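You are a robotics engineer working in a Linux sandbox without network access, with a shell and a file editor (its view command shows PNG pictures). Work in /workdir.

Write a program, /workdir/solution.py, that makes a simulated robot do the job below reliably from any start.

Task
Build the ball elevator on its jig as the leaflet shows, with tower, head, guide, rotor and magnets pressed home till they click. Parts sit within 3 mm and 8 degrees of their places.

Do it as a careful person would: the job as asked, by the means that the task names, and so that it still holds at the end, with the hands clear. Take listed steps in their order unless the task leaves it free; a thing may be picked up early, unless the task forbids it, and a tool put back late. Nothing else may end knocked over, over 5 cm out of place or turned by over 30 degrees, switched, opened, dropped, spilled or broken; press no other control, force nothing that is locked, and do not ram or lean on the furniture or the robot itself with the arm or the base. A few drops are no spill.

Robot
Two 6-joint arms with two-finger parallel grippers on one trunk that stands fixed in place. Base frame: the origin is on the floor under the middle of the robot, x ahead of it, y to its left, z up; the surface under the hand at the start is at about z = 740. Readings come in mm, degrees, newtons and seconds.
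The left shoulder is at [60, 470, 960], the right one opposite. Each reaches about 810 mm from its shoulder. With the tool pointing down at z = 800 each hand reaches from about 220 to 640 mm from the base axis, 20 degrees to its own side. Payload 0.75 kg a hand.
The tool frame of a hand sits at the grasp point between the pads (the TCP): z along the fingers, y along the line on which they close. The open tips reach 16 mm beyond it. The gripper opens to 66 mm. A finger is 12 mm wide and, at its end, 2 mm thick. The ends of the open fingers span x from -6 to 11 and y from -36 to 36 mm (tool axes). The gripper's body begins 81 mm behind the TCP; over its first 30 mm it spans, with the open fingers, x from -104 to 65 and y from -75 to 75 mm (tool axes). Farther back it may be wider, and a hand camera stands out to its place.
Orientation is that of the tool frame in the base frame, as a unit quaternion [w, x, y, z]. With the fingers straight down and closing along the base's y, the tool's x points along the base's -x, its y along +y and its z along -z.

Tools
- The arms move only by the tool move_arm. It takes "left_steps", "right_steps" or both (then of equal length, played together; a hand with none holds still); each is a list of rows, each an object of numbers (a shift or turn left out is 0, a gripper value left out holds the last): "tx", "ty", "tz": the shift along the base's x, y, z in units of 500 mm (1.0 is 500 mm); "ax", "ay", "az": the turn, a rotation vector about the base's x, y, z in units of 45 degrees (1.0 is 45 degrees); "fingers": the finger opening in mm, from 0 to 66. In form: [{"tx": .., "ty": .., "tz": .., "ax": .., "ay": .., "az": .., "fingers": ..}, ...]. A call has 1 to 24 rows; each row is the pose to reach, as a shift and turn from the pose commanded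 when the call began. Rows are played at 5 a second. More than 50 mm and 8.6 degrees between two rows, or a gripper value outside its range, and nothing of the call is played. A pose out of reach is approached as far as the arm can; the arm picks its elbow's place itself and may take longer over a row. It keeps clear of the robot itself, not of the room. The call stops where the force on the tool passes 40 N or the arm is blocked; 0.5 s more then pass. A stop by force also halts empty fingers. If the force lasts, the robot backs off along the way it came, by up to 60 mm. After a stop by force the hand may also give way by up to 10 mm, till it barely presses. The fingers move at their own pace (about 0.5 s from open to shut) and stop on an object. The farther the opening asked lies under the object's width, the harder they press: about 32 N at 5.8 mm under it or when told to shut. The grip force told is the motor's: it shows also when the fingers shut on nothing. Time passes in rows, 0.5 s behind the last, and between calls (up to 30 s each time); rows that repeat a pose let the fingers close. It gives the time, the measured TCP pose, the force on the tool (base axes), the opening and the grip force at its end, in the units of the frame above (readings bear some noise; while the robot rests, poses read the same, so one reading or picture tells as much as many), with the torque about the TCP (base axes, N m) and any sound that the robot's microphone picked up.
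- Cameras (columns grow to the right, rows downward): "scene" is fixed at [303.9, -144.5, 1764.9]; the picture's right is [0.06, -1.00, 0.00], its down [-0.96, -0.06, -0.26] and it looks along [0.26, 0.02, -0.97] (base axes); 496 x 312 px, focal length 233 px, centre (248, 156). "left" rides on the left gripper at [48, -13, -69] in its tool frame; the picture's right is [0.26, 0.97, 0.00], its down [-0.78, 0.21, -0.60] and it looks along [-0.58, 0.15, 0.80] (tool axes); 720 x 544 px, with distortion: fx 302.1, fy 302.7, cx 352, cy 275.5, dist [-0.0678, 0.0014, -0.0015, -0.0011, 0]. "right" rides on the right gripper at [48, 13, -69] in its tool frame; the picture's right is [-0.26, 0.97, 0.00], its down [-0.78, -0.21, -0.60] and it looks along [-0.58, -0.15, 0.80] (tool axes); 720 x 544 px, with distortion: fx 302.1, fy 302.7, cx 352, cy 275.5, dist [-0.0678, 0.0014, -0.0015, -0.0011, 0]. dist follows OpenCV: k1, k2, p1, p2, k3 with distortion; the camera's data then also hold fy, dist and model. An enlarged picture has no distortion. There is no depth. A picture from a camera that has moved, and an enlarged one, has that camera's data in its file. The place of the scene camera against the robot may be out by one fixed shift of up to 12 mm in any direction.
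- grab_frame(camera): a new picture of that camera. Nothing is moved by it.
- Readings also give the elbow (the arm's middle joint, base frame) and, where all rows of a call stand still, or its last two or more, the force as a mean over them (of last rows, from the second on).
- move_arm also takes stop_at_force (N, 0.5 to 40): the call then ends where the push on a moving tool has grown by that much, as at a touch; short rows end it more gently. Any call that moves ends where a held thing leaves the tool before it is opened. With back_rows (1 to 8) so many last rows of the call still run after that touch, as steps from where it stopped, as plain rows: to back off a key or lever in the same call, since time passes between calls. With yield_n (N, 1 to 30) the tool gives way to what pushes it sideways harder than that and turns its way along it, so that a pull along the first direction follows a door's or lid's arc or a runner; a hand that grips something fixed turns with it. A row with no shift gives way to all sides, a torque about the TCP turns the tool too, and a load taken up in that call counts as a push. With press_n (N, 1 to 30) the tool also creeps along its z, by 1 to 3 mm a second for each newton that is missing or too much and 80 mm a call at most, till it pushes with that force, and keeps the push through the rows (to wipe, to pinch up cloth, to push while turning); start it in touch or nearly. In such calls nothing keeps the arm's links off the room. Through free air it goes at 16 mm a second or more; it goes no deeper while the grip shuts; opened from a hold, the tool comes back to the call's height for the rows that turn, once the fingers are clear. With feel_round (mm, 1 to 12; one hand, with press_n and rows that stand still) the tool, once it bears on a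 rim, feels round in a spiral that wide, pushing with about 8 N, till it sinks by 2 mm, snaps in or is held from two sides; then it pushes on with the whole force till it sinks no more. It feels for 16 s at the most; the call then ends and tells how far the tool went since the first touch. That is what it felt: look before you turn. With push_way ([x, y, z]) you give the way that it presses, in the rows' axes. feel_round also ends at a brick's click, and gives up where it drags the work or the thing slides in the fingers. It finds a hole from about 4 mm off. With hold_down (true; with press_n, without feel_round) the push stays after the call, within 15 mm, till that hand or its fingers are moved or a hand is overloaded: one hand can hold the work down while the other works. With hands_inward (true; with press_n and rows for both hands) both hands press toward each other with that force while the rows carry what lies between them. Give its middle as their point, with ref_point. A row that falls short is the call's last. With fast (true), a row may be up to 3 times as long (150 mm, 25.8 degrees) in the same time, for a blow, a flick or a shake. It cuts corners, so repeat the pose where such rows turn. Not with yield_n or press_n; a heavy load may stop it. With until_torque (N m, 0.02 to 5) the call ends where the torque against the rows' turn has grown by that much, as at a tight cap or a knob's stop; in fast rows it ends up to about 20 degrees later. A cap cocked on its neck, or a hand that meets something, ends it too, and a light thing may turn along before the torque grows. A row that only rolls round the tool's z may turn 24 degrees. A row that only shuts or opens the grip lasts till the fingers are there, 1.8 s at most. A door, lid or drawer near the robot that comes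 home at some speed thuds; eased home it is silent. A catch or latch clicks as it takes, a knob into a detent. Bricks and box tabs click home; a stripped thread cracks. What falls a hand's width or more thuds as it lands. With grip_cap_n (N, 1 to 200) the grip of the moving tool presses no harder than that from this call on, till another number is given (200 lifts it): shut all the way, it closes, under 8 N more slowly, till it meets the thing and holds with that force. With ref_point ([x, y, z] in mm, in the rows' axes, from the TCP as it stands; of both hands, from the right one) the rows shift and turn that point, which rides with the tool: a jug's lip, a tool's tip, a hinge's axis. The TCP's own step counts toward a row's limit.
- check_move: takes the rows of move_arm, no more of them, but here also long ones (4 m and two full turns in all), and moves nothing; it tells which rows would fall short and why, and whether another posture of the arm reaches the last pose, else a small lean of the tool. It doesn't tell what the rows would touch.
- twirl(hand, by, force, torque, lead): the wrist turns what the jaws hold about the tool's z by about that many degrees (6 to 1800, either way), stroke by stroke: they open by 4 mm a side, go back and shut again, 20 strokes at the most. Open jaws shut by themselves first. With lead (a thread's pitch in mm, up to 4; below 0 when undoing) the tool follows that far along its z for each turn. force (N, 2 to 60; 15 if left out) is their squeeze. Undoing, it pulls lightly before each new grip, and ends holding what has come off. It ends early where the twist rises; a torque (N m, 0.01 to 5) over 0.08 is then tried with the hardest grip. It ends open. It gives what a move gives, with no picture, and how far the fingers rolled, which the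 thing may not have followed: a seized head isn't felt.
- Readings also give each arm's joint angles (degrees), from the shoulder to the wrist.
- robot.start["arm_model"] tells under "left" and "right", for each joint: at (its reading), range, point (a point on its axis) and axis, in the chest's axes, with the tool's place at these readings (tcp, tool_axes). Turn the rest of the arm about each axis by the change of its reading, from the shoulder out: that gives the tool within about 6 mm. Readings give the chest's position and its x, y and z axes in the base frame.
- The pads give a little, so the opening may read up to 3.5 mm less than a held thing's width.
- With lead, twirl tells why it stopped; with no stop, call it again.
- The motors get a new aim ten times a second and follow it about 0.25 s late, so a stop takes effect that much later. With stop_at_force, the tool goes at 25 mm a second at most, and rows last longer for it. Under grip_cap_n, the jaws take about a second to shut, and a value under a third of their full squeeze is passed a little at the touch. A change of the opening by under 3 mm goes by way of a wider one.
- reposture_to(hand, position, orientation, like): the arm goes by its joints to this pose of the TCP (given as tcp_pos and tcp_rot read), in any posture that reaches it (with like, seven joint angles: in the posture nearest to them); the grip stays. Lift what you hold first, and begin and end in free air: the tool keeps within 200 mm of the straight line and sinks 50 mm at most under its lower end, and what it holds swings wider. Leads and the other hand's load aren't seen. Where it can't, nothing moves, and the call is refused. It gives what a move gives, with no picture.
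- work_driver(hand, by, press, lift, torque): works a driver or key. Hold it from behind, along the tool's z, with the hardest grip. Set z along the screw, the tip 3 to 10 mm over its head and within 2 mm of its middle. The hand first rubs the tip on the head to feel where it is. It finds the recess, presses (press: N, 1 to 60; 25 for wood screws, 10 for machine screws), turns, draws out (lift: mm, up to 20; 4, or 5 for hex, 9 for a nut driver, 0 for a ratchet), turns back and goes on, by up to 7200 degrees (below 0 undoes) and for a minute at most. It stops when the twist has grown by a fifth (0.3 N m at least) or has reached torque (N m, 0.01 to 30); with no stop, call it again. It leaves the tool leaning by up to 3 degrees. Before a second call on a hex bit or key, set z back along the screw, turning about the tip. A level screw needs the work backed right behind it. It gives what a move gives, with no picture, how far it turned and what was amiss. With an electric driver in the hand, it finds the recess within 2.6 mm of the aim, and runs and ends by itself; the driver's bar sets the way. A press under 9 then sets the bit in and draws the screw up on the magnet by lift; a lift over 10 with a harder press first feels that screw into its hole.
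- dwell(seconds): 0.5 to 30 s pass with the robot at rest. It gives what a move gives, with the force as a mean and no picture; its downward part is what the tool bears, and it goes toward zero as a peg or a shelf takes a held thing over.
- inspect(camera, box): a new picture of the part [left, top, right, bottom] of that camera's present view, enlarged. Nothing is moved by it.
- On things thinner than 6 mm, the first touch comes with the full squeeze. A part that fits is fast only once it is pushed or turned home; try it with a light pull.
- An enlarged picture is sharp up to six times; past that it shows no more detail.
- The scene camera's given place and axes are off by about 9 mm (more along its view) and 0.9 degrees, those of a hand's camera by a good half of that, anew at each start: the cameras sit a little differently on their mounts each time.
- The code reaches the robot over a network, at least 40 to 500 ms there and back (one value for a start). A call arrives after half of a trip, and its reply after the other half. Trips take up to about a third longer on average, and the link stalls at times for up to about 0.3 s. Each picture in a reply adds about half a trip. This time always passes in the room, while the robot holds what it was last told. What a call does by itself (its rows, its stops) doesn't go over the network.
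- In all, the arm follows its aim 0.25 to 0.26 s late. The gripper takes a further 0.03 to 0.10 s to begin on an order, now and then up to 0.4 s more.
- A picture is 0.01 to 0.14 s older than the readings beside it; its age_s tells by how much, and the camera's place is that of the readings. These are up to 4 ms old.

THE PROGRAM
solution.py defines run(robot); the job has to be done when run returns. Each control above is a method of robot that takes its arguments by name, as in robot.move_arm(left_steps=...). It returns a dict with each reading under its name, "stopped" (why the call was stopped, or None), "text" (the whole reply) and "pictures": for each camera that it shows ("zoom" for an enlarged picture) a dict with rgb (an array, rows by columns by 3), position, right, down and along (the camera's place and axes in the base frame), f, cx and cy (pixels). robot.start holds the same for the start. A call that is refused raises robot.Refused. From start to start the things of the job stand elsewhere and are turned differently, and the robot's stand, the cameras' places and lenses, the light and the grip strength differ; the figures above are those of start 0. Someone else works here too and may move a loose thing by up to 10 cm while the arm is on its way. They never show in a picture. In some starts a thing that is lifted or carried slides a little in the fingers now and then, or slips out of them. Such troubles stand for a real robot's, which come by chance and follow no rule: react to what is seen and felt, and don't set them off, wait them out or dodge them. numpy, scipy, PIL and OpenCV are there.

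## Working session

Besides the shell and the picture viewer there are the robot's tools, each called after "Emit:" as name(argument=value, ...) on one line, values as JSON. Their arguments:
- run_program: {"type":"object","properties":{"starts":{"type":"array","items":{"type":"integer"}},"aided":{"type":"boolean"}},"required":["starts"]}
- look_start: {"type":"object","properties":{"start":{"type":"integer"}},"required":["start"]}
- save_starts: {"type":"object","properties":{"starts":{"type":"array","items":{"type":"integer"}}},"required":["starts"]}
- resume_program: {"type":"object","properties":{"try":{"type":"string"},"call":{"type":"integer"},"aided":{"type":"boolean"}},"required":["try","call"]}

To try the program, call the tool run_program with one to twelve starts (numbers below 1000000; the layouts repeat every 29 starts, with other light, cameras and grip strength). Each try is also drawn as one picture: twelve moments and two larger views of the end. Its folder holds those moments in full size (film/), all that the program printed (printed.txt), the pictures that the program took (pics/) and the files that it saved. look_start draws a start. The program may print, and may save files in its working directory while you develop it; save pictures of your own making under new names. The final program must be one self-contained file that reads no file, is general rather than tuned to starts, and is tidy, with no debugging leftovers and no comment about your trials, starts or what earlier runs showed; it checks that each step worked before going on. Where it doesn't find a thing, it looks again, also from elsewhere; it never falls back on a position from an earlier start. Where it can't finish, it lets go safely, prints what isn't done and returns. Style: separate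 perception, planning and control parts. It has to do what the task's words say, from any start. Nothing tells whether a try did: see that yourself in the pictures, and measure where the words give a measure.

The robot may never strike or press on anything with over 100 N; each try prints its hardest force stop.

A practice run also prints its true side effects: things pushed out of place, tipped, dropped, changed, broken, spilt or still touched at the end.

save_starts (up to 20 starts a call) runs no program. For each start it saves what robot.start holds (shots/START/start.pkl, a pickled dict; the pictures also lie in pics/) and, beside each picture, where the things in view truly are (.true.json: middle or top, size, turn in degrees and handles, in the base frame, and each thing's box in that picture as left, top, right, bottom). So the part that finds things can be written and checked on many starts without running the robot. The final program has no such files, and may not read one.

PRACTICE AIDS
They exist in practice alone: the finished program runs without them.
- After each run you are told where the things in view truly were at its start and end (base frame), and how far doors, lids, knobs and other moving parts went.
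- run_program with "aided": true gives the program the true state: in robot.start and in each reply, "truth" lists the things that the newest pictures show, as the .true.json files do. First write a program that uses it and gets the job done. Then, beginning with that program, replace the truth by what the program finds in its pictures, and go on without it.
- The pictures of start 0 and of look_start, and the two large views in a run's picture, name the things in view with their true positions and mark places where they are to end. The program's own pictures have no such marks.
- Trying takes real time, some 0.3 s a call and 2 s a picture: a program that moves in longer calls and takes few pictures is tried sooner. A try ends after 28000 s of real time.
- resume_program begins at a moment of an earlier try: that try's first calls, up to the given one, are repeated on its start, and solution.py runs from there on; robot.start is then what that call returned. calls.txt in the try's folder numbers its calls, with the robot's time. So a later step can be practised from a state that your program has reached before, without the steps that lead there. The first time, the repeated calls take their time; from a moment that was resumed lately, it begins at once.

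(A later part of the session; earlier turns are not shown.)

```bash
cd /workdir && cat src/90_job.py
```

```text
# ======================================================================================================
# The job
# ======================================================================================================

class Job(Fitter):
    """Goes through the leaflet's steps, checks each, and starts a step over where it went wrong."""

    MOST_ROUNDS, MOST_SETBACKS, MOST_SECONDS = 120, 10, 4200

    def __init__(self, robot):
        super().__init__(robot)
        self.site, self.sited, self.finished = None, False, False
        self.setbacks, self.unsettled = 0, False
        self.shunned = {kind: np.zeros((2, len(grasps(kind).costs))) for kind in PARTS}
        self.pressed, self.supports = Counter(), {}
        self.caught, self.reckoned = set(), (0, 0)   # the parts whose catches are known to hold; pops and clicks owed

    def build(self):
        for _ in range(self.MOST_ROUNDS):
            save(self, _STATE["calls"])
            try:
                self.advance()
            except (Setback, self.rig.robot.Refused) as setback:
                print("Starting a step over:", setback)
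                log("SETBACK", setback)
                self.setbacks, self.unsettled = self.setbacks + 1, True
            if self.finished:
                return
            if self.setbacks > self.MOST_SETBACKS or self.rig.time > self.MOST_SECONDS:
                break
        raise Setback("too many steps had to be done over")

    def advance(self):
        """Does the next thing that has to be done."""
        if self.site is None:
            self.calibrate()
            self.survey()
            self.site, self.unsettled = Site(self.limbs), False
        elif self.unsettled:
            self.recover()
        elif not self.sited and len(self.built) == 1:
            self.site_jig()
        elif loose := self.loose_parts():
            self.mend(loose[0])
        elif steps := self.open_steps():
            self.bring(*steps[0])
        else:
            self.audit((-60, 60))
            if not self.loose_parts() and not self.open_steps():
                for arm in self.arms:
                    self.go(arm, PARKED)
                self.finished = True

    def open_steps(self):
        """The kind, host and seat of each part that is still to go onto what is built, in the leaflet's order."""
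        steps = []
        for kind, join in JOINS.items():
            taken = [part.seat[:3, 3] for part in self.built if part.kind == kind]
            for host in (thing for thing in self.built if thing.kind == join.host):
                seats = [turn(Z * 120 * place) @ join.seat for place in range(PARTS.count(kind))]
                steps += [(kind, host, seat) for seat in sorted(seats, key=lambda seat: (host.T @ seat)[2, 3])
                          if all(norm(seat[:3, 3] - spot) > 20 for spot in taken)]
        return steps

    def site_jig(self):
        """One step towards having the jig where both arms can work on it."""
        path, blockers = self.site.way(self.jig, self.lying)
        carried = [arm.held for arm in self.arms if arm.held]
        if not len(path):
            self.sited = True
        elif carried or blockers:
            part = (carried + blockers)[0]
            self.carry(Route(self.limbs, part, self.lying, reserved=[Thing("jig", T) for T in path[::4]]))
        else:
            self.slide_jig(path)

    def bring(self, kind, host, seat):
        """Gets a part of this kind into its seat, or one leg of the way there."""
        def candidates():
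            return [thing for thing in self.things if thing.kind == kind and thing not in self.built]

        if not candidates():
            self.search()
        if not candidates():
            raise Setback("the %s can't be found" % kind)
        carried = [arm.held for arm in self.arms if arm.held]
        part = (carried + candidates())[0]
        if part.kind == kind:
            self.carry(Route(self.limbs, part, self.lying, host, seat, self.fees(kind)))
        else:
            self.carry(Route(self.limbs, part, self.lying))

    def carry(self, route):
        """Takes a part, unless it is held already, and brings it to the route's next stop."""
        part = route.part
        arm = next((arm for arm in self.arms if arm.held is part), None)
        may_fit = arm is None or self.setbacks % 2 == 1
        if arm is None:
            hold = route.first_hold(self.shunned[part.kind])
            if hold is None:
                return self.make_way(part)
            side, index, twist = hold
            arm, tools = self.arms[side], route.holds.tools
            log("PICK", part.kind, arm.hand, tools[index][:3, 2], tools[index][:3, 1], route.holds.widths[index])
            alike = np.abs(tools[:, :3, :3] - tools[index, :3, :3]).max((1, 2)) < 0.3
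            self.shunned[part.kind][side, alike] += 0.5 if self.setbacks else 0.1
            if not self.pick(arm, part, twist, tools[index], route.holds.widths[index]):
                self.setbacks += 1
                return
        goal, final = route.goal(arm.limb, arm.in_hand, arm.opening, may_fit)
        if final:
            self.insert(arm, route.host, inverse(route.host.T) @ goal)
            self.audit((0,))
            if part in self.built:
                self.setbacks, self.shunned[part.kind][:] = 0, 0
        else:
            log("SET DOWN", goal[:3, 3])
            self.set_down(arm, goal)

    def make_way(self, part):
        """Helps with a part that can't be taken: a neighbour that hems it in is put aside, or else it is raked."""
        def hardship(thing, without=()):
            return Route(self.limbs, thing, [other for other in self.lying if other not in without]).taking_costs().min()

        crowd = [other for other in self.near(part) if other not in self.built and np.isfinite(hardship(other))]
        stroke = rake_stroke(self.limbs, part, self.lying)
        if stroke and np.isinf(hardship(part, crowd)):
            return self.rake(part, *stroke)
        if not crowd:
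            raise Setback("the %s can't be reached" % part.kind)
        neighbour = min(crowd, key=lambda other: (hardship(part, [other]), norm(other.centre - part.centre)))
        self.carry(Route(self.limbs, neighbour, self.lying, reserved=[Thing("jig", pose(each.centre - 15 * Z)) for each in (part, neighbour)]))

    def audit(self, asides):
        """Looks at the elevator with both cameras. A part that isn't on it after all is looked for."""
        self.reckon_clicks()
        top = max(apply(thing.T, thing.shape.corners)[:, 2].max() for thing in self.built)
        middle = np.r_[self.jig.centre[:2], (top + TABLE) / 2]
        views = [self.view(arm, middle, 85, self.towards(arm, middle, 35, aside), 230, 25)
                 for aside in asides for arm in self.arms if not arm.held]
        supports = self.supports = fit_elevator(views, self.built, self.caught)
        log("audit", self.rig.snaps - self.rig.pops, *["%s %d z%.1f %.1f/%.0f" % (p.kind[:3], 100 * supports.get(p, -.01), difference(p.seat, p.local)[2], *gap(p.seat, p.local)) for p in self.built[1:]])
        for view in views: keep("audit", view, *self.built)
        if supports.get(self.jig, 1) < 0.45:
            raise Setback("the elevator isn't where it was")
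        gone = [part for part in self.built[1:] if supports.get(part, 1) < (0.2 if part in self.caught else 0.42)
                and all(supports.get(rider, 0) < 0.42 for rider in self.built if part in rider.chain())]
        if gone and len(asides) < 3:
            return self.audit((-55, 10, 55))
        for part in gone:
            self.forget(part)
        for _ in PARTS:
            found = [find_in_seat(views, *step, self.built) for step in self.open_steps() if step[0] in self.missing()]
            if not any(found):
                break
            self.things.append(next(filter(None, found)))
        self.reckon_clicks()
        if gone:
            self.search_near(self.jig.centre)

    def reckon_clicks(self):
        """A pop that isn't made good puts every catch in doubt, till the clicks add up or each part has been pressed again."""
        rig, clicking = self.rig, {part for part in self.built[1:] if JOINS[part.kind].clicks}
        self.caught &= set() if np.greater((rig.pops, len(clicking) - rig.catches), self.reckoned).all() else clicking
        if rig.catches >= len(clicking) or clicking == self.caught:
            self.caught, rig.snaps = clicking, rig.pops + len(clicking)
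        self.reckoned = rig.pops, len(clicking) - rig.catches

    def in_doubt(self, part):
        return JOINS[part.kind].clicks and part not in self.caught

    def fault(self, part):
        """How far a part is seen to stand out of its seat, where 1 is as much as is let pass."""
        x, y, out, *turned = difference(part.seat, part.local)
        shut_in = part.kind in ("motor", "cover") and any(other.kind == "head" for other in self.built)
        if shut_in or out < -2.5 or self.supports.get(part, 0) < 0.5:
            return 0.0
        return max(norm((x, y, max(out, 0))) / 2.2, norm(turned) / (3 if part.kind in ("foot", "tower", "head") else 6.5))

    def loose_parts(self):
        """The parts that stand out of their seats or whose catches are in doubt, the worst first."""
        loose = [part for part in self.built[1:] if self.pressed[part] < 3 and (self.fault(part) > 1 or self.in_doubt(part))]
        return sorted(loose, key=lambda part: self.pressed[part] - self.fault(part) - JOINS[part.kind].force / 15
                      - 10 * (part.kind == "foot"))

    def mend(self, part):
        carried = [arm.held for arm in self.arms if arm.held]
        if carried:
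            return self.carry(Route(self.limbs, carried[0], self.lying))
        self.pressed[part] += 1
        if self.press(part):
            self.caught |= {part, part.on} if part.kind == "head" else {part}
        self.audit((0,))
        if not any(self.fault(each) > 1 or self.in_doubt(each) for each in self.built[1:]):
            self.pressed.clear()

    def recover(self):
        """Gets the hands clear after a setback, and finds the jig and any dropped part anew."""
        for arm in self.arms:
            if arm.clasped:
                self.let_go(arm)
        dropped = []
        for arm in self.arms:
            if arm.held:
                self.rig.grip(arm, 0)
                if arm.opening < 2:
                    arm.held.local = arm.tool @ arm.in_hand
                    dropped.append(arm.held)
                    self.things.remove(arm.held)
                    arm.held = None
        before = self.jig.T
        self.locate_jig()
        self.sited &= np.less(gap(before, self.jig.T), (15, 8)).all()
        self.unsettled = False
        if len(self.built) > 1:
            self.audit((-40, 40))
        for part in dropped:
            self.search_near(part.centre)

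    def give_up(self):
        """Puts down what is carried, lets go of the rest and takes the hands away, as far as that can be done."""
        for arm in self.arms:
            with suppress(Exception):
                if arm.clasped:
                    self.let_go(arm)
                if arm.held:
                    self.set_down(arm, Route(self.limbs, arm.held, self.lying).goal(arm.limb, arm.in_hand, arm.opening, False)[0])
            with suppress(Exception):
                self.go(arm, PARKED)

    def shortcomings(self):
        parts = self.built[1:]
        lacks = ["%d %s not in" % (count, kind) for kind, count in (Counter(PARTS) - Counter(part.kind for part in parts)).items()]
        lacks += ["the %s is out of its seat" % part.kind for part in parts if self.fault(part) > 1.35]
        return lacks + ["the %s wasn't heard to click" % part.kind for part in parts if self.in_doubt(part)]


def run(robot):
    job = Job(robot)
    try:
        job.build()
    except Exception as error:
        print("Stopped:", error)
        job.give_up()
    lacks = job.shortcomings()
    print("Not done: " + "; ".join(lacks) if lacks else "The ball elevator is built.")
```

```bash
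cd /workdir && cat src/40_finding.py | sed -n 250,456p
```

```text
        return (brass > 0.03) == (thing.kind == "motor")
    round_it = view.cover(thing.pieces, 14) & ~inside
    return np.percentile(grey[inside], 75) > 1.05 * np.median(grey[round_it])


def green_middle(view, place):
    """The middle of the green patch at this place, or None."""
    for pixels in blobs(view.tint("green") > 0.45, 100):
        ground = view.on_level(pixels[::5], place[2])
        if norm(ground - place, axis=1).min() < 14:
            return ground.mean(0)
    return None


def laid_down(view, thing, things):
    """The pose of the thing after it has slid along the line of sight till it lies on the table or a tray."""
    T = thing.T
    for _ in range(2):
        centre = apply(T, thing.shape.centre)
        ray = centre - view.eye
        T = pose(ray / ray[2] * (level_at(centre, things) - apply(T, thing.shape.corners)[:, 2].min())) @ T
    return T


def same_pose(kind, A, B, distance, angle):
    centre = pose(SHAPES[kind].centre)
    if kind == "magnet":
        return gap(A @ centre, B @ centre)[0] < distance and abs(A[:3, 2] @ B[:3, 2]) > np.cos(angle * RAD)
    return any(np.less(gap(A @ twin @ centre, B @ centre), (distance, angle)).all() for twin in twins(kind))


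def guesses(view, kind, spot, things, reach, unusual=False):
    """The likeliest poses of a part that lies within reach (mm) of the spot, each with its quality, the best first."""
    shape, trials = SHAPES[kind], []
    matcher = Matcher(view, shape.colour, view.f / norm(spot - view.eye) * np.clip(shape.radius / 24, 0.6, 2))
    for rest in rests(kind)[:None if unusual else USUAL_RESTS.get(kind, 1)]:
        upright = abs(rest[2, 2]) > 0.99
        period = {"magnet": 10 if upright else 180, "rotor": 120 if upright else 360}.get(kind, 360)
        for yaw in range(0, period, 12):
            thing = Thing(kind, shift(*spot[:2], level_at(spot, things)) @ turn(Z * yaw) @ rest)
            score, thing.local = matcher.slide(thing, reach)
            trials.append((score, thing))
    chosen = []
    for _, thing in sorted(trials, key=first, reverse=True)[:40]:
        if len(chosen) < 8 and not any(same_pose(kind, thing.T, other.T, 5, 14) for other in chosen):
            chosen.append(thing)
    near = [thing for thing in things if thing.kind in PARTS and norm(thing.centre - spot) < 150]
    for thing in chosen:
        thing.local = laid_down(view, thing, things)
        tie = level_tie(thing, 6, 1, 6 if shape.colour == "green" else 2, 10)
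        fit([(view, thing)], [thing], [tie], np.array([3, 2, 1.3, 0.8]) * min(1, 0.4 + shape.radius / 45), near, 100)
    return sorted(((quality(view, thing, near), thing) for thing in chosen), key=first, reverse=True)


def fit_jointly(views, thing, others, reaches=(2.5, 1.6, 1, 0.7)):
    """Fits one thing to several views, each of which may be a little off; gives the mean quality."""
    cameras = [view.camera for view in views]
    before = [camera.local for camera in cameras]
    ties = [level_tie(thing, 5, 3, 12, 12)] + [Tie(camera, (0.35, 0.06)) for camera in cameras]
    fit([(view, thing) for view in views], [thing] + cameras, ties, reaches, others, 100)
    score = np.mean([quality(view, thing, others) for view in views])
    for camera, T in zip(cameras, before):
        camera.local = T
    return score


def best_pose(views, thing, things):
    """The pose that suits all these views best, out of the present one and those that each view suggests."""
    others = [other for other in things if other is not thing]
    near = [other for other in others if other.kind in PARTS and norm(other.centre - thing.centre) < 150]
    results, middle = [], thing.shape.centre

    def best():
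        return max(results, key=first)

    def attempt(T, reaches=(3.5, 2.5, 1.6, 1, 0.7)):
        if not results or not same_pose(thing.kind, T, best()[1], 2, 7):
            trial = Thing(thing.kind, T)
            results.append((fit_jointly(views, trial, near, reaches), trial.T))

    attempt(thing.T)
    for unusual, view in itertools.product((False, True), views):
        if len(results) > 1 and best()[0] > (0.75 if unusual else 0.88):
            break
        for _, guess in guesses(view, thing.kind, thing.centre, others, 10, unusual)[:3]:
            attempt(guess.T)
        for axis in np.eye(3):
            attempt(best()[1] @ turn_about(middle, axis * 180))
    if best()[0] < 0.75:
        for angle, azimuth in itertools.product((15, 32), range(0, 360, 60)):
            attempt(turn_about(thing.centre, heading(azimuth) * angle) @ best()[1], (5, 3.5, 2.5, 1.6, 1, 0.7))
    log("   poses", thing.kind, np.array(sorted([r[0] for r in results])[::-1][:5]))
    return best()


def at_rest(kind, T, things):
    """The pose made to lie exactly on the table or tray, if it nearly does, and the spreads of its height and tilt."""
    shape = SHAPES[kind]
    centre = apply(T, shape.centre)
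    ups = np.vstack([T[:3, :3].T, -T[:3, :3].T])
    if kind == "magnet":
        ups = np.vstack([ups[[2, 5]], unit(Z - T[:3, 2] * T[2, 2] + 1e-9 * X)])
    up = ups[ups[:, 2].argmax()]
    flat = angle_between(up, Z) < (8 if kind == "magnet" else 2.5) and kind != "guide"
    if flat:
        T = turn_about(centre, turn_between(up, Z)) @ T
    corners = apply(T, shape.corners)
    lowest = corners[corners[:, 2].argmin()]
    rise = level_at(centre if flat else lowest, things) - lowest[2]
    if rise < -6:
        return T, 5.0, 20.0
    return shift(z=rise) @ T, 0.2 if flat else 1.5, 0.15 if flat else 20.0


def find_near(view, kind, T, others):
    """The quality and pose of a part that one close view shows near pose T.

    Such a view tells little of how far away a small part is, so that follows mostly from the height that it had.
    """
    shape, trials = SHAPES[kind], []
    centre = apply(T, shape.centre)
    _, slid = Matcher(view, shape.colour, 0.6 * view.f / norm(centre - view.eye)).slide(Thing(kind, T), 10, others)
    ray = apply(slid, shape.centre) - view.eye
    slid = pose(ray / ray[2] * apply(T - slid, shape.centre)[2]) @ slid
    for start, reaches, handicap in ((T, (2, 1.2, 0.7), 0), (T, (5, 3.5, 2, 1.2, 0.7), 0), (slid, (2, 1.2, 0.7), 0.08)):
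        part = Thing(kind, start)
        fit([(view, part)], [part], [level_tie(part, 2, 0.7, shape.radius / 60, 2)], reaches, others, 150)
        trials.append((quality(view, part, others) - handicap, part))
    score, part = max(trials, key=first)
    ray, weights = part.centre - view.eye, np.array([2, 2, 0.7]) ** -2.0
    farther = ray @ (weights * (centre - part.centre)) / (ray @ (weights * ray) + (shape.radius / 0.2) ** 2)
    return score, pose(farther * ray) @ part.T


def in_sight(built):
    """The parts of the elevator that show enough of themselves to be measured: the head shuts the motor in."""
    return [part for part in built if part.kind != "motor" or all(other.kind != "head" for other in built)]


def seat_ties(parts, slack=1.0):
    return [Tie(part, np.multiply(JOINS[part.kind].play, slack), part.on, part.seat) for part in parts]


def camera_tie(view, point):
    """What is known of the pose of a camera that looks at this point."""
    return Tie(view.camera, (1.5, 0.3), axes=inverse(view.camera.T) @ pose(point))


def fit_elevator(views, built, caught):
    """Fits the parts on the jig to these views; gives how well each is borne out, for those that can be seen.

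    A magnet among the caught parts is known to sit exactly in its seat.
    """
    fast = [part for part in caught if part.kind == "magnet"]
    for part in fast:
        part.local = part.seat
    free = [part for part in built[1:] if part not in fast]
    cameras, pairs = [view.camera for view in views], list(itertools.product(views, in_sight(built)))
    ties = [camera_tie(view, built[0].centre) for view in views]
    fit([(view, built[0]) for view in views] + pairs, cameras, ties, (4, 3, 2), built, 120)
    for _ in range(3):
        before = [part.T for part in built]
        traces, _ = fit(pairs, cameras + free, ties + seat_ties(free, (2, 2, 6, 2, 2, 2)), (3, 2, 1.2, 0.7, 0.5), built, 120)
        if all(gap(T, part.T)[0] < 1.5 for T, part in zip(before, built)):
            break
    plain = sorted((trace for trace in traces if len(trace) > max(8, 0.2 * trace.whole)), key=Trace.support)
    return {trace.body: trace.support() for trace in plain}


def find_in_seat(views, kind, host, seat, built):
    """The part that these views show in a seat, or partly in it; or None."""
    trials = []
    for height in (0, 3, 6):
        part = Thing(kind, seat @ shift(z=height), host)
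        fit([(view, part) for view in views], [part], [Tie(part, (0.4, 0.4, 3, 2, 2, 2))], (2, 1.2, 0.7), built, 120)
        trials.append((np.mean(sorted(quality(view, part, built) for view in views)[-2:]), part))
    score, part = max(trials, key=first)
    log("   in seat?", kind, score)
    part.seat = seat
    return part if score > 0.68 else None


def hold_tie(part, tool, slack=1.0):
    """What the pads allow a held part: to slide between them, and to turn about the line on which they close."""
    twist = 4.0 if part.kind == "rotor" else 0.5 if part.kind == "magnet" else 1.5
    spreads = np.array([2 * slack, 0.3, 2 * slack, twist, 5 * slack, twist])
    return Tie(part, spreads, to=tool, axes=inverse(part.T) @ tool.T @ pose(PAD))


def sight_tie(part, tool, eye):
    """What one camera leaves open of a held part's pose: mostly how far away it is."""
    frame = inverse(part.T) @ pose(part.centre, axes_from(unit(part.centre - eye), tool.T[:3, 1]))
    return Tie(part, (0.2, 0.2, 2.5, 1, 2, 1), to=tool, axes=frame)


def find_in_hand(view, kind, in_hand, others):
    """A held part's pose in the tool frame, from a view by that hand's camera: as it was, unless another is plainly better."""
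    tool = Body(inverse(view.limb.mount), on=view.camera)
    trials = [(max(0.42, quality(view, Thing(kind, in_hand, tool), others) + 0.06), in_hand)]
    for x, z, angle in [(0, 0, 0)] + list(itertools.product((0, -4, 4), (0, 5, -5), (0, -12, 12, -26, 26))):
        part = Thing(kind, shift(x, 0, z) @ turn_about(PAD, Y * angle) @ in_hand, tool)
        fit([(view, part)], [part], [hold_tie(part, tool)], (2.5, 1.6, 1, 0.6)[2 * (len(trials) == 1):], others, 150)
        trials.append((quality(view, part, others) - 0.008 * norm(apply(part.local @ inverse(in_hand), PAD) - PAD), part.local))
        if max(trials, key=first)[0] > {2: 0.88, 3: 0.75, 7: 0.7}.get(len(trials), 1):
            break
    log("   try q", "%d/%d" % (100 * trials[0][0] - 6, 100 * max(trials[1:], key=first)[0]))
    return max(trials, key=first)[1]
```

```bash
cd /workdir && cat src/60_control.py src/20_shapes.py
```

```text
# ======================================================================================================
# Control: moving the soft arms, and taking pictures
# ======================================================================================================

SAG = np.array([0, 0.13, 0.14, 0.56, 0.25, 0])          # degrees that a joint sinks per N m of the arm's weight
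STICK = np.array([0.14, 0.35, 0.2, 0.06, 0.08, 0.1])    # degrees that a joint trails its aim through friction
DRAG = np.array([0, 0.085, 0.04, 0.05, 0.03, 0])        # and how many more per N m
STIFFNESS = np.array([2.0, 4.3, 4.5, 1.3, 1.5, 0.3])    # N m per degree
JITTER = np.array([0.06, 0.1, 0.12, 0.12, 0.11, 0.14])  # degrees by which a joint misses by chance
FINELY = {"yield_n": 30}                                # such calls follow their rows most exactly


def camera_pose(picture):
    u, _, v = np.linalg.svd(np.stack([picture["right"], picture["down"], picture["along"]], 1))
    return pose(picture["position"], u @ v)


class Arm:
    """What one arm reads, what it was last told, and what it holds."""

    def __init__(self, hand, start):
        self.hand = hand
        self.chain = Chain(hand, np.round(np.add(start["chest position"], start["arm_model"][hand]["point"][1])))
        self.read(start)
        self.aim = self.reading - 0.8 * SAG * self.chain.loads(self.reading)
        self.lens = {key: value for key, value in start["pictures"][hand].items() if key != "rgb"}
        self.picture_size = np.array(start["pictures"][hand]["rgb"].shape[1::-1])
        self.limb = Limb(hand, self.chain.shoulder, inverse(self.chain.tool(self.reading)) @ camera_pose(self.lens))
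        self.stick, self.doubt = STICK.copy(), np.multiply.outer((STICK + 0.05) ** 2, np.diag([1, 0.3]))
        self.bias = np.eye(4)                  # how far its reckoning is off the map, where it stands
        self.held, self.in_hand = None, None   # a part that it carries, and that part's pose in the tool frame
        self.clasped = None                    # a thing that it grips where it stands

    def read(self, reply):
        """Takes the readings; the joint angles are sharpened with the tool's pose, which is told more finely."""
        angles = np.delete(reply[self.hand + "_joint angles"], 2)
        told = pose(reply[self.hand + "_tcp_pos"], Rotation.from_quat(np.roll(reply[self.hand + "_tcp_rot"], -1)).as_matrix())
        J = self.chain.rates(angles)
        weighted = J.T * np.repeat([1, 0.2], 3)
        self.reading = angles + np.linalg.solve(weighted @ J + 5 * np.eye(6), weighted @ difference(self.chain.tool(angles), told))
        self.opening = reply[self.hand + "_gripper_width"]
        self.force = np.array(reply.get(self.hand + "_mean force", reply[self.hand + "_contact_force"]))  # debug

    @property
    def q(self):
        return self.limb.true(self.reading)

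    @property
    def tool(self):
        return self.limb.tool(self.q)

    def balls(self):
        return hand_balls(self.limb, self.opening, None if self.held is None else (self.held.shape, self.in_hand))

    def resting_aim(self, postures):
        """The aims under which the joints stay in these postures without straining against their friction."""
        readings = self.limb.reading(postures)
        return readings - SAG * self.limb.loads(readings)

    def rows_along(self, path, speed):
        """Postures along a dense path, one for each row, and the way (-1 to 1) that each joint last turned."""
        tools = self.limb.tool(path)
        turns = Rotation.from_matrix(tools[1:, :3, :3] @ np.swapaxes(tools[:-1, :3, :3], 1, 2)).magnitude() / RAD
        shifts, steps = norm(np.diff(tools[:, :3, 3], axis=0), axis=1), np.diff(path, axis=0)
        progress = np.r_[0, np.cumsum(np.max([shifts / speed * 5, turns / 6.5, np.abs(steps).max(1) / 11], 0) + 1e-9)]
        paces = np.cumsum(np.r_[0.5, np.ones(int(progress[-1])), 0.5, 0])
        rows = np.array([np.interp(paces / paces[-1] * progress[-1], progress, joint) for joint in path.T]).T
        ways = [np.zeros(6)]
        for step in np.diff(np.vstack([path[0], rows]), axis=0):
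            ways.append(np.clip(ways[-1] + step / 0.05, -1, 1))
        return rows, np.array(ways[1:])

    def moving_aim(self, postures, ways):
        """The aims under which the joints, turning these ways, just get to these postures."""
        return self.resting_aim(postures) + ways * (self.stick + DRAG * np.abs(self.limb.loads(postures)))

    def learn(self, goal, way, span):
        """Shares out what a move of so many degrees through free air missed between each joint's aim and its friction."""
        miss = np.clip(self.q - goal, -3, 3)
        self.doubt += np.diag([0.03 ** 2 + min(0.01 * span, 0.4) ** 2, 0.005 ** 2 + min(0.002 * span, 0.03) ** 2])
        rates = np.stack([np.ones(6), -way], 1) * ((np.abs(way) > 0.9) | (np.abs(miss) > 0.3))[:, None]
        spread = np.einsum("jab,jb->ja", self.doubt, rates)
        gain = spread / ((spread * rates).sum(1) + JITTER ** 2)[:, None]
        self.doubt -= gain[:, :, None] * spread[:, None]
        self.aim, self.stick = self.aim + gain[:, 0] * miss, np.clip(self.stick + gain[:, 1] * miss, -STICK, 3 * STICK)

    def joint_step(self, tool, way):
        """How far each joint turns as the tool goes this way from a pose, and how firmly (-1 to 1) it has to lean for that."""
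        step = self.limb.posture(pose(way) @ tool) - self.limb.posture(tool)
        return step, np.clip(step / 0.04, -1, 1)

    def bearing_aim(self, tool, way, force, point):
        """The aim for a pose that is met moving this way, with this push at this point (all in the base frame)."""
        _, places, axes = self.limb.links(self.q)
        torques = np.cross(axes, point - places) @ force / 1000
        return self.moving_aim(self.limb.posture(tool), self.joint_step(tool, way)[1]) + torques / STIFFNESS


class Rig:
    """Both arms and their cameras."""

    def __init__(self, robot):
        self.robot, self.arms = robot, {hand: Arm(hand, robot.start) for hand in HANDS}
        self.snaps, self.pops = 0, 0   # how many catches have been heard to take, and to let go
        self.time = robot.start["t"]

    @property
    def sounds(self):
        return self.snaps + self.pops

    @property
    def catches(self):
        return self.snaps - self.pops

    def other(self, arm):
        return self.arms[other_hand(arm.hand)]

    def listen(self, reply):
        heard = str(reply.get("heard"))
        self.snaps, self.pops = self.snaps + heard.count("snap") + heard.count("click"), self.pops + heard.count("pop")
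        self.time = reply.get("t", self.time)
        return reply

    def play(self, moves, fingers=None, **options):
        """Plays rows of joint aims for one arm or both; steps that are too long for a row are split."""
        moves = {arm: np.vstack([arm.aim, aims]) for arm, aims in moves.items()}
        lengths = np.max([[max(np.divide(gap(a, b), (47, 8.2))) for a, b in itertools.pairwise(arm.chain.tool(aims))]
                          for arm, aims in moves.items()], 0)
        times = np.concatenate([k + np.arange(1, n + 1) / n for k, n in enumerate(lengths.astype(int) + 1)])
        for chunk in np.array_split(times, (len(times) + 23) // 24):
            rows = {arm: np.array([np.interp(chunk, np.arange(len(aims)), joint) for joint in aims.T]).T
                    for arm, aims in moves.items()}
            steps = {arm.hand + "_steps": self.steps(arm, rows[arm], fingers) for arm in moves}
            reply = self.listen(self.robot.move_arm(**steps, **options))
            stopped = reply["stopped"]
            for arm in self.arms.values():
                arm.read(reply)
            for arm in moves:
                arm.aim = arm.reading - 0.8 * SAG * arm.limb.loads(arm.reading) if stopped else rows[arm][-1]
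                arm.doubt[:, 0, 0] += bool(stopped)
            if stopped:
                raise Setback(stopped)

    @staticmethod
    def steps(arm, rows, fingers):
        origin, steps = arm.chain.tool(arm.aim), []
        for T in arm.chain.tool(rows):
            numbers = np.r_[(T[:3, 3] - origin[:3, 3]) / 500, turn_of(T @ inverse(origin)) / 45].round(7).tolist()
            steps.append(dict(zip(("tx", "ty", "tz", "ax", "ay", "az"), numbers)))
            if fingers is not None:
                steps[-1]["fingers"] = float(fingers)
        return steps

    def follow(self, arm, path, speed=190.0, fingers=None, free=True, **options):
        """Moves along a dense path of postures and leaves the joints at rest."""
        rows, ways = arm.rows_along(path, speed)
        self.play({arm: np.vstack([arm.moving_aim(rows, ways), arm.resting_aim(rows[-1])])}, fingers, **options)
        if free:
            arm.learn(path[-1], ways[-1], norm(path[-1] - path[0]))

    def run_up(self, arm, tool, way, afresh):
        """Draws back a little and comes to a pose moving this way, ready to go on.

        Each joint thus meets the pose from a known side, which makes its friction repeat. The wrist's roll comes last,
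        since a turn that ends a move is played less exactly than the rest.
        """
        goal, (step, ways) = arm.limb.posture(tool), arm.joint_step(tool, way)
        sides = np.where(step < 0, -1, 1)
        rows = np.repeat([arm.moving_aim(goal - 1.2 * step - 0.1 * sides, -1.35 * sides), arm.moving_aim(goal, sides),
                          arm.moving_aim(goal, ways)], 2, axis=0)
        rows[:-1, 5] -= 1.3 * sides[5]
        self.play({arm: rows}, **FINELY)
        arm.learn(goal, sides, 15 * afresh)

    def nudge(self, arm, by):
        """Shifts the aim a little without turning it."""
        tool = arm.chain.tool(arm.aim)
        by = arm.chain.tool(arm.aim + arm.joint_step(arm.tool, by)[0])[:3, 3] - tool[:3, 3]
        self.play({arm: [arm.chain.posture(pose(share * by) @ tool) for share in (0.4, 0.75, 1)]}, **FINELY)

    def ease(self, aims):
        """Takes the aims of one arm or both to new ones close by."""
        self.play({arm: [0.15 * arm.aim + 0.85 * aim, aim] for arm, aim in aims.items()}, **FINELY)

    def relax(self, arm):
        """Takes all strain out of the joints."""
        if np.abs(arm.aim - arm.resting_aim(arm.q)).max() > 0.15:
            self.ease({arm: arm.resting_aim(arm.q)})

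    def slide(self, arm, tool, speed=60.0, free=True):
        """Takes the tool to a pose along a straight line."""
        path = straight(arm.limb, arm.tool, tool)
        if np.abs(np.diff(path, axis=0)).max() > 15 or arm.limb.room(path).min() < -8:
            raise Setback("the %s arm can't go straight there" % arm.hand)
        self.follow(arm, path, speed, free=free, **FINELY)

    def haul(self, arm, tools):
        """Takes the tool through these poses against a steady drag, leaning into it as far as it lags."""
        lead, opening = np.zeros(6), arm.opening
        for tool in list(tools) + [tools[-1]] * 2:
            goal = arm.limb.posture(tool)
            self.play({arm: np.linspace(arm.aim, arm.moving_aim(goal, np.sign(goal - arm.q)) + lead, 4)[1:]})
            lead = np.clip(lead + 0.5 * (goal - arm.q), -4, 4)
            distance, angle = gap(arm.tool, tool)
            log("   try h", "%.0f/%.0f/%.0f/%.0fN" % (distance, angle, arm.opening, norm(arm.force)))
            if distance > 25 or angle > 12 or not -3 < arm.opening - opening < 7:
                break
        self.relax(arm)

    def settle(self, arm, tool, way, tolerances, frame, tries):
        """Runs up to a pose till a frame that rides on the tool is within these six tolerances, or something is in the way."""
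        short = 0.0
        for count in range(tries):
            self.run_up(arm, tool, way, count == 0)
            miss = difference(tool @ frame, arm.tool @ frame)
            log("   try t", str(miss[:3].round(1).tolist()).replace(" ", "").replace("0.", ".")[1:-1])
            before, short = short, ((tool - arm.tool) @ frame)[:3, 3] @ way
            if norm(miss / tolerances) < 1 + 0.1 * count or min(before, short) > 1.8 and short > 0.7 * before:
                break

    def grip(self, arm, opening, **options):
        self.play({arm: [arm.aim] * 2}, float(np.clip(opening, 0, WIDE_OPEN)), **options)

    def look(self, arm, target=None, radius=None):
        """A picture from the arm's camera: all that it sees, or enlarged round a ball."""
        lens, size = arm.lens, arm.picture_size
        middle, half = size / 2, size / 2
        if radius is not None:
            local = apply(inverse(arm.limb.camera(arm.reading)), target)
            flat = local[:2] / max(local[2], 1.0)
            shrink = 1 + lens["dist"][0] * min(flat @ flat, 3)
            zoom = np.clip(size[1] / 2 / (lens["f"] * radius * norm(local) / max(local[2], 1.0) ** 2), 1, 6)
            half = size / 2 / zoom
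            middle = np.clip((lens["cx"], lens["cy"]) + lens["f"] * shrink * flat, half, size - half)
        box_ = np.rint(np.r_[middle - half, middle + half]).astype(int).tolist()
        picture = self.listen(self.robot.inspect(camera=arm.hand, box=box_))["pictures"]["zoom"]
        arm.reading = arm.chain.posture(camera_pose(picture) @ inverse(arm.limb.told_mount))
        camera, other = Body(arm.limb.camera(arm.reading)), self.other(arm)
        screens = [Body(inverse(arm.limb.mount), finger_shape(round(arm.opening)), camera),
                   Body(other.tool, finger_shape(round(other.opening))), Body(other.tool, HAND_BODY)]
        return View(picture, camera, arm.limb, arm.reading, screens)


# ======================================================================================================
# The kit and the fingers (a part's front is its -x, its top its +z, as it sits in the elevator)
# ======================================================================================================

TABLE = 740.0
MIDDLE = np.array([460, -60, TABLE])
TRAY_FLOOR = 4.0
ROTOR_ARM = 47.2


def tenon(outline, depth, chamfer):
    outline = np.asarray(outline, float)
    return np.vstack([prism(outline, chamfer - depth, 0),
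                      prism(outline - chamfer * np.sign(outline - outline.mean(0)), -depth, 0)])


def oblong(x0, x1, y0, y1):
    return list(itertools.product((x0, x1), (y0, y1)))


def jig_shape():
    pocket = mirrored([(-45.55, 14.2), (-30.25, 29.5), (40.3, 29.5), (45.55, 24.2)])
    return Shape(carved([prism(rounded(-75, 75, -55, 55, 7.5), 2.5, 14)], prism(pocket, 9, 20)), "blue", 2.0)


def foot_shape():
    body = np.vstack([prism(mirrored([(-45, 14), (-30, 29), (40, 29), (45, 24)]), 1.45, 14),
                      prism(mirrored([(-43.5, 13.4), (-29.4, 27.5), (39.4, 27.5), (43.5, 23.4)]), 0, 0)])
    socket = prism(mirrored([(11.3, 14.3), (31.8, 10.2)]), 5.1, 20)
    ramp = prism([(-22.15, 12.5), (8.3, 10.15), (8.3, 20), (-22.15, 20)], -16.25, -1.75, 0)
    groove = np.vstack([prism(circle(8, (0, 19.75)), -45.1, -45.1, 0), prism(circle(8, (0, 18.5)), -16, -16, 0)])
    return Shape(carved([body], socket, ramp, groove), "plain", 1.3)


def tower_shape():
    arch = np.vstack([circle(6.9, (0, 29.35)), [(-6.9, 5.65), (6.9, 5.65)]])
    body = carved([prism(rounded(-14.52, 14.52, -21, 21, 1.4), 0, 62.3)],
                  box(-20, 20, -8.27, 8.27, 54.3, 80), box(-11.87, 20, -10.27, 10.27, 54.3, 80),
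                  box(8.97, 12.23, -13.25, 13.25, 42.5, 80), box(8.97, 20, -8, 8, 42.5, 80),
                  box(-11.25, 5.25, 13.1, 18.15, 54.5, 80), box(-8.72, 2.72, -18.15, -13.1, 54.5, 80),
                  prism(arch, -20, 20, 0))
    return Shape(body + [tenon(mirrored([(-10, 14), (10, 10.05)]), 9.3, 1.15)])


def head_shape():
    waist = box(-11.45, 11.45, -13.15, 13.5, 28.6, 28.6)
    legs = carved([np.vstack([box(-11.45, 11.45, -21, 21, 0, 11.9), waist])], box(-20, 20, -10.5, 10.5, -1, 8.4))
    top = carved([np.vstack([waist, box(-21.45, 15.05, -16.05, 24.1, 47, 56.8)])],
                 prism(mirrored([(-17.28, 4.28), (-0.76, 3.02)]) + (0, 15.6), 48.6, 80),
                 prism(circle(8.23, (0, 62.36)), -40, 40, 0))
    tenons = [tenon(oblong(-8, 8, 13.35, 17.9), 8, 0.95), tenon(oblong(-5.45, 5.45, -17.9, -13.35), 8, 0.95)]
    return Shape(legs + top + tenons)


def cover_shape():
    plate = np.vstack([box(0, 2.65, -12.95, 12.95, 0.9, 34), box(0.9, 1.75, -11.9, 11.9, 0, 0)])
    return Shape([plate, box(0, 9.4, -12.95, 12.95, 23.45, 34)], "green", 0.8)


def guide_shape():
    outer = [(-12.5, 3.93), (-19.95, 0.61), (-25.06, -4.96), (-28.73, -12.54), (-30.79, -20.41), (-31.17, -26.75)]
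    inner = [(-12.5, -5.5), (-14.02, -7.97), (-17.07, -9.35), (-19.68, -14.08), (-24.6, -23.57), (-26.24, -28.49)]
    wall = [prism(outer[i:i + 2] + inner[i:i + 2], 0, 13.2) for i in range(5)]
    peg = tenon(mirrored([(-8.1, 3.97), (8.1, 2.83)]), 8.1, 1.0)
    return Shape(wall + [box(-13.15, 10, -7.45, 5.85, 0, 13.2), peg], "green", 0.8)


def motor_shape():
    can = prism(circle(10.26), 13.77, 30.64, 0)
    can = clipped(clipped(can, np.array([0, 0, 1, -8.08])), np.array([0, 0, -1, -8.08]))
    cap = prism(oblong(-6.35, 6.35, -8.2, 8.2) + oblong(-10.04, 10.04, -3.1, 3.1), 30.64, 34, 0)
    plates = [prism(rounded(-8.2, 8.2, -8.2, 8.2, 0.8), x, x + 1.08, 0) for x in (0, 6.15, 12.69)]
    shaft = np.vstack([prism(circle(2.05), -9.8, 0, 0), prism(circle(1.0), -10.5, 0, 0)])
    pieces = [can, cap, shaft, prism(circle(4.14), -1.02, 0, 0), box(0, 13.77, -7.3, 7.3, -6.4, 6.4)] + plates
    return Shape([0.98 * piece for piece in pieces], "plain", 0.8)


def rotor_shape():
    """The rotor lies on its back, with the knob along +z."""
    ring = carved([prism(circle(7.85, (ROTOR_ARM, 0)), 0, 9.6)], prism(circle(5.1, (ROTOR_ARM, 0)), 2.95, 20))
    arm = ring + [box(0, ROTOR_ARM - 6, -4.83, 4.83, 0, 9.6)]
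    arms = [apply(turn(Z * angle), piece) for angle in (0, 120, 240) for piece in arm]
    return Shape(arms + [prism(circle(10.85), 0, 9.6), prism(circle(7.78), 9.6, 22.5)], "green", 1.2)


def tray_shape(holders):
    rim = carved([prism(rounded(-110, 110, -110, 110, 6), 0, 10)], prism(rounded(-107, 107, -107, 107, 3), 4, 20))
    return Shape(rim + holders, "plain", 3.0)


RINGS = [(-80, 72), (-40, 72), (0, 72)]
SHAPES = {
    "jig": jig_shape(), "foot": foot_shape(), "tower": tower_shape(), "cover": cover_shape(),
    "motor": motor_shape(), "head": head_shape(), "guide": guide_shape(), "rotor": rotor_shape(),
    "magnet": Shape([np.vstack([prism(circle(5), 0.7, 14.3), prism(circle(4.3), 0, 15)])], "plain", 0.8),
    "leaflet": Shape([prism([(-96, 0), (96, 0), (38, 265)], -210, 210, 1)], "plain", 6.0),
    "table": Shape([box(-400, 400, -625, 625, -25, 0)], "plain", 20.0),
    "dark tray": tray_shape([box(64, 77, 35.5, 73, 4, 19)]),
    "white tray": tray_shape([prism(rounded(24, 86, 38, 90, 4), 4, 13)] + [prism(circle(9, c, 12), 4, 9) for c in RINGS]),
}
PARTS = ("foot", "tower", "cover", "motor", "head", "guide", "rotor", "magnet", "magnet", "magnet")
LEVEL = ("rotor", "magnet")   # these go in level, while the other hand steadies the elevator

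# How each part joins the elevator: what it goes into and at which pose, how deep it goes along its own -z, the point
# that goes in first and how far aside (x, y) that still finds its hole, the push (N) that it needs at most, whether it
# clicks, and its play (mm, degrees) once it is in.
Join = namedtuple("Join", "host seat depth nose leeway force clicks play")
JOINS = {
    "foot": Join("jig", shift(z=9), 5, (0, 0, 0), (1.2, 1.2), 4, False, (0.4, 0.4, 0.2, 0.4, 0.3, 0.5)),
    "tower": Join("foot", shift(21.55, 0, 15), 8.3, (0, 0, -9), (1.1, 1.1), 9, True, (0.2, 0.2, 0.3, 0.4, 0.4, 0.6)),
    "cover": Join("tower", shift(9.35, 0, 42.45), 19.8, (1.3, 0, 0), (0.55, 1.1), 4, False, (0.3, 0.3, 0.2, 0.5, 0.8, 0.5)),
    "motor": Join("tower", shift(-23.9, 0, 62.3), 8, (12, 0, -8), (1, 0.45), 4, False, (0.6, 0.3, 0.3, 0.6, 1.5, 0.8)),
    "head": Join("tower", shift(-3, 0, 62.6), 7.7, (0, 0, -8), (0.9, 0.9), 14, True, (0.2, 0.2, 0.4, 0.5, 0.6, 0.5)),
    "guide": Join("head", shift(-8.8, 15.8, 56.8), 8.1, (0, 0, -8.1), (1, 1), 6, True, (0.3, 0.3, 0.3, 1, 1, 1)),
    "rotor": Join("motor", pose((-1.3, 0, 0), axes_from(-X, -Y)), 9, (0, 0, 0), (1, 1), 5, True, (0.2, 0.2, 0.5, 0.5, 0.5, 3)),
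    "magnet": Join("rotor", shift(ROTOR_ARM, 0, 2.95), 6.65, (0, 0, 0), (0.8, 0.8), 2.7, True, (0.2, 0.2, 0.5, 1.5, 1.5, 1)),
}
USUAL_RESTS = {"cover": 5, "guide": 12, "magnet": 2}


def twins(kind):
    """The turns that leave a part as it looks."""
    if kind == "rotor":
        return [turn(Z * angle) for angle in (0, 120, 240)]
    return [np.eye(4)] + [turn(X * 180)] * (kind == "motor") + [turn_about((0, 0, 7.5), X * 180)] * (kind == "magnet")


FINGER_END = np.vstack([box(-1.23, 8.66, 0, 1.69, 15.26, 15.26), box(-17.58, 17.81, 4.59, 21.62, -30, -30)])
FINGER_BACK = [np.vstack([box(-16, 15.5, 3.2, 17.5, -24, -24), box(-24, 27, 4, 26, -42, -50), box(-21, 20, 5, 26, -58, -58)]),
               box(-21, 19, 0, 24, -81, -56)]
HAND_BODY = Shape([box(-20, 16, -74, 74, -103, -78), box(-28, 26, -28, 28, -230, -100), box(-110, -28, -22, 22, -138, -96),
                   box(16, 70, -26, 26, -100, -68)], "black")
PAD = np.array([3.7, 0, 13.5])
WIDE_OPEN = 66.0


@lru_cache(maxsize=32)
def finger_shape(opening, whole=True):
    """Both fingers in the tool frame; without their back parts, they keep only the edges that are exact."""
    pieces = [FINGER_END] + FINGER_BACK * whole
    shape = Shape([(piece + Y * opening / 2) * (1, side, 1) for piece in pieces for side in (1, -1)], "black", 0.7)
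    if not whole:
        shape.edges = tuple(a[shape.edges[0][:, 2] > -18] for a in shape.edges)
    return shape
```

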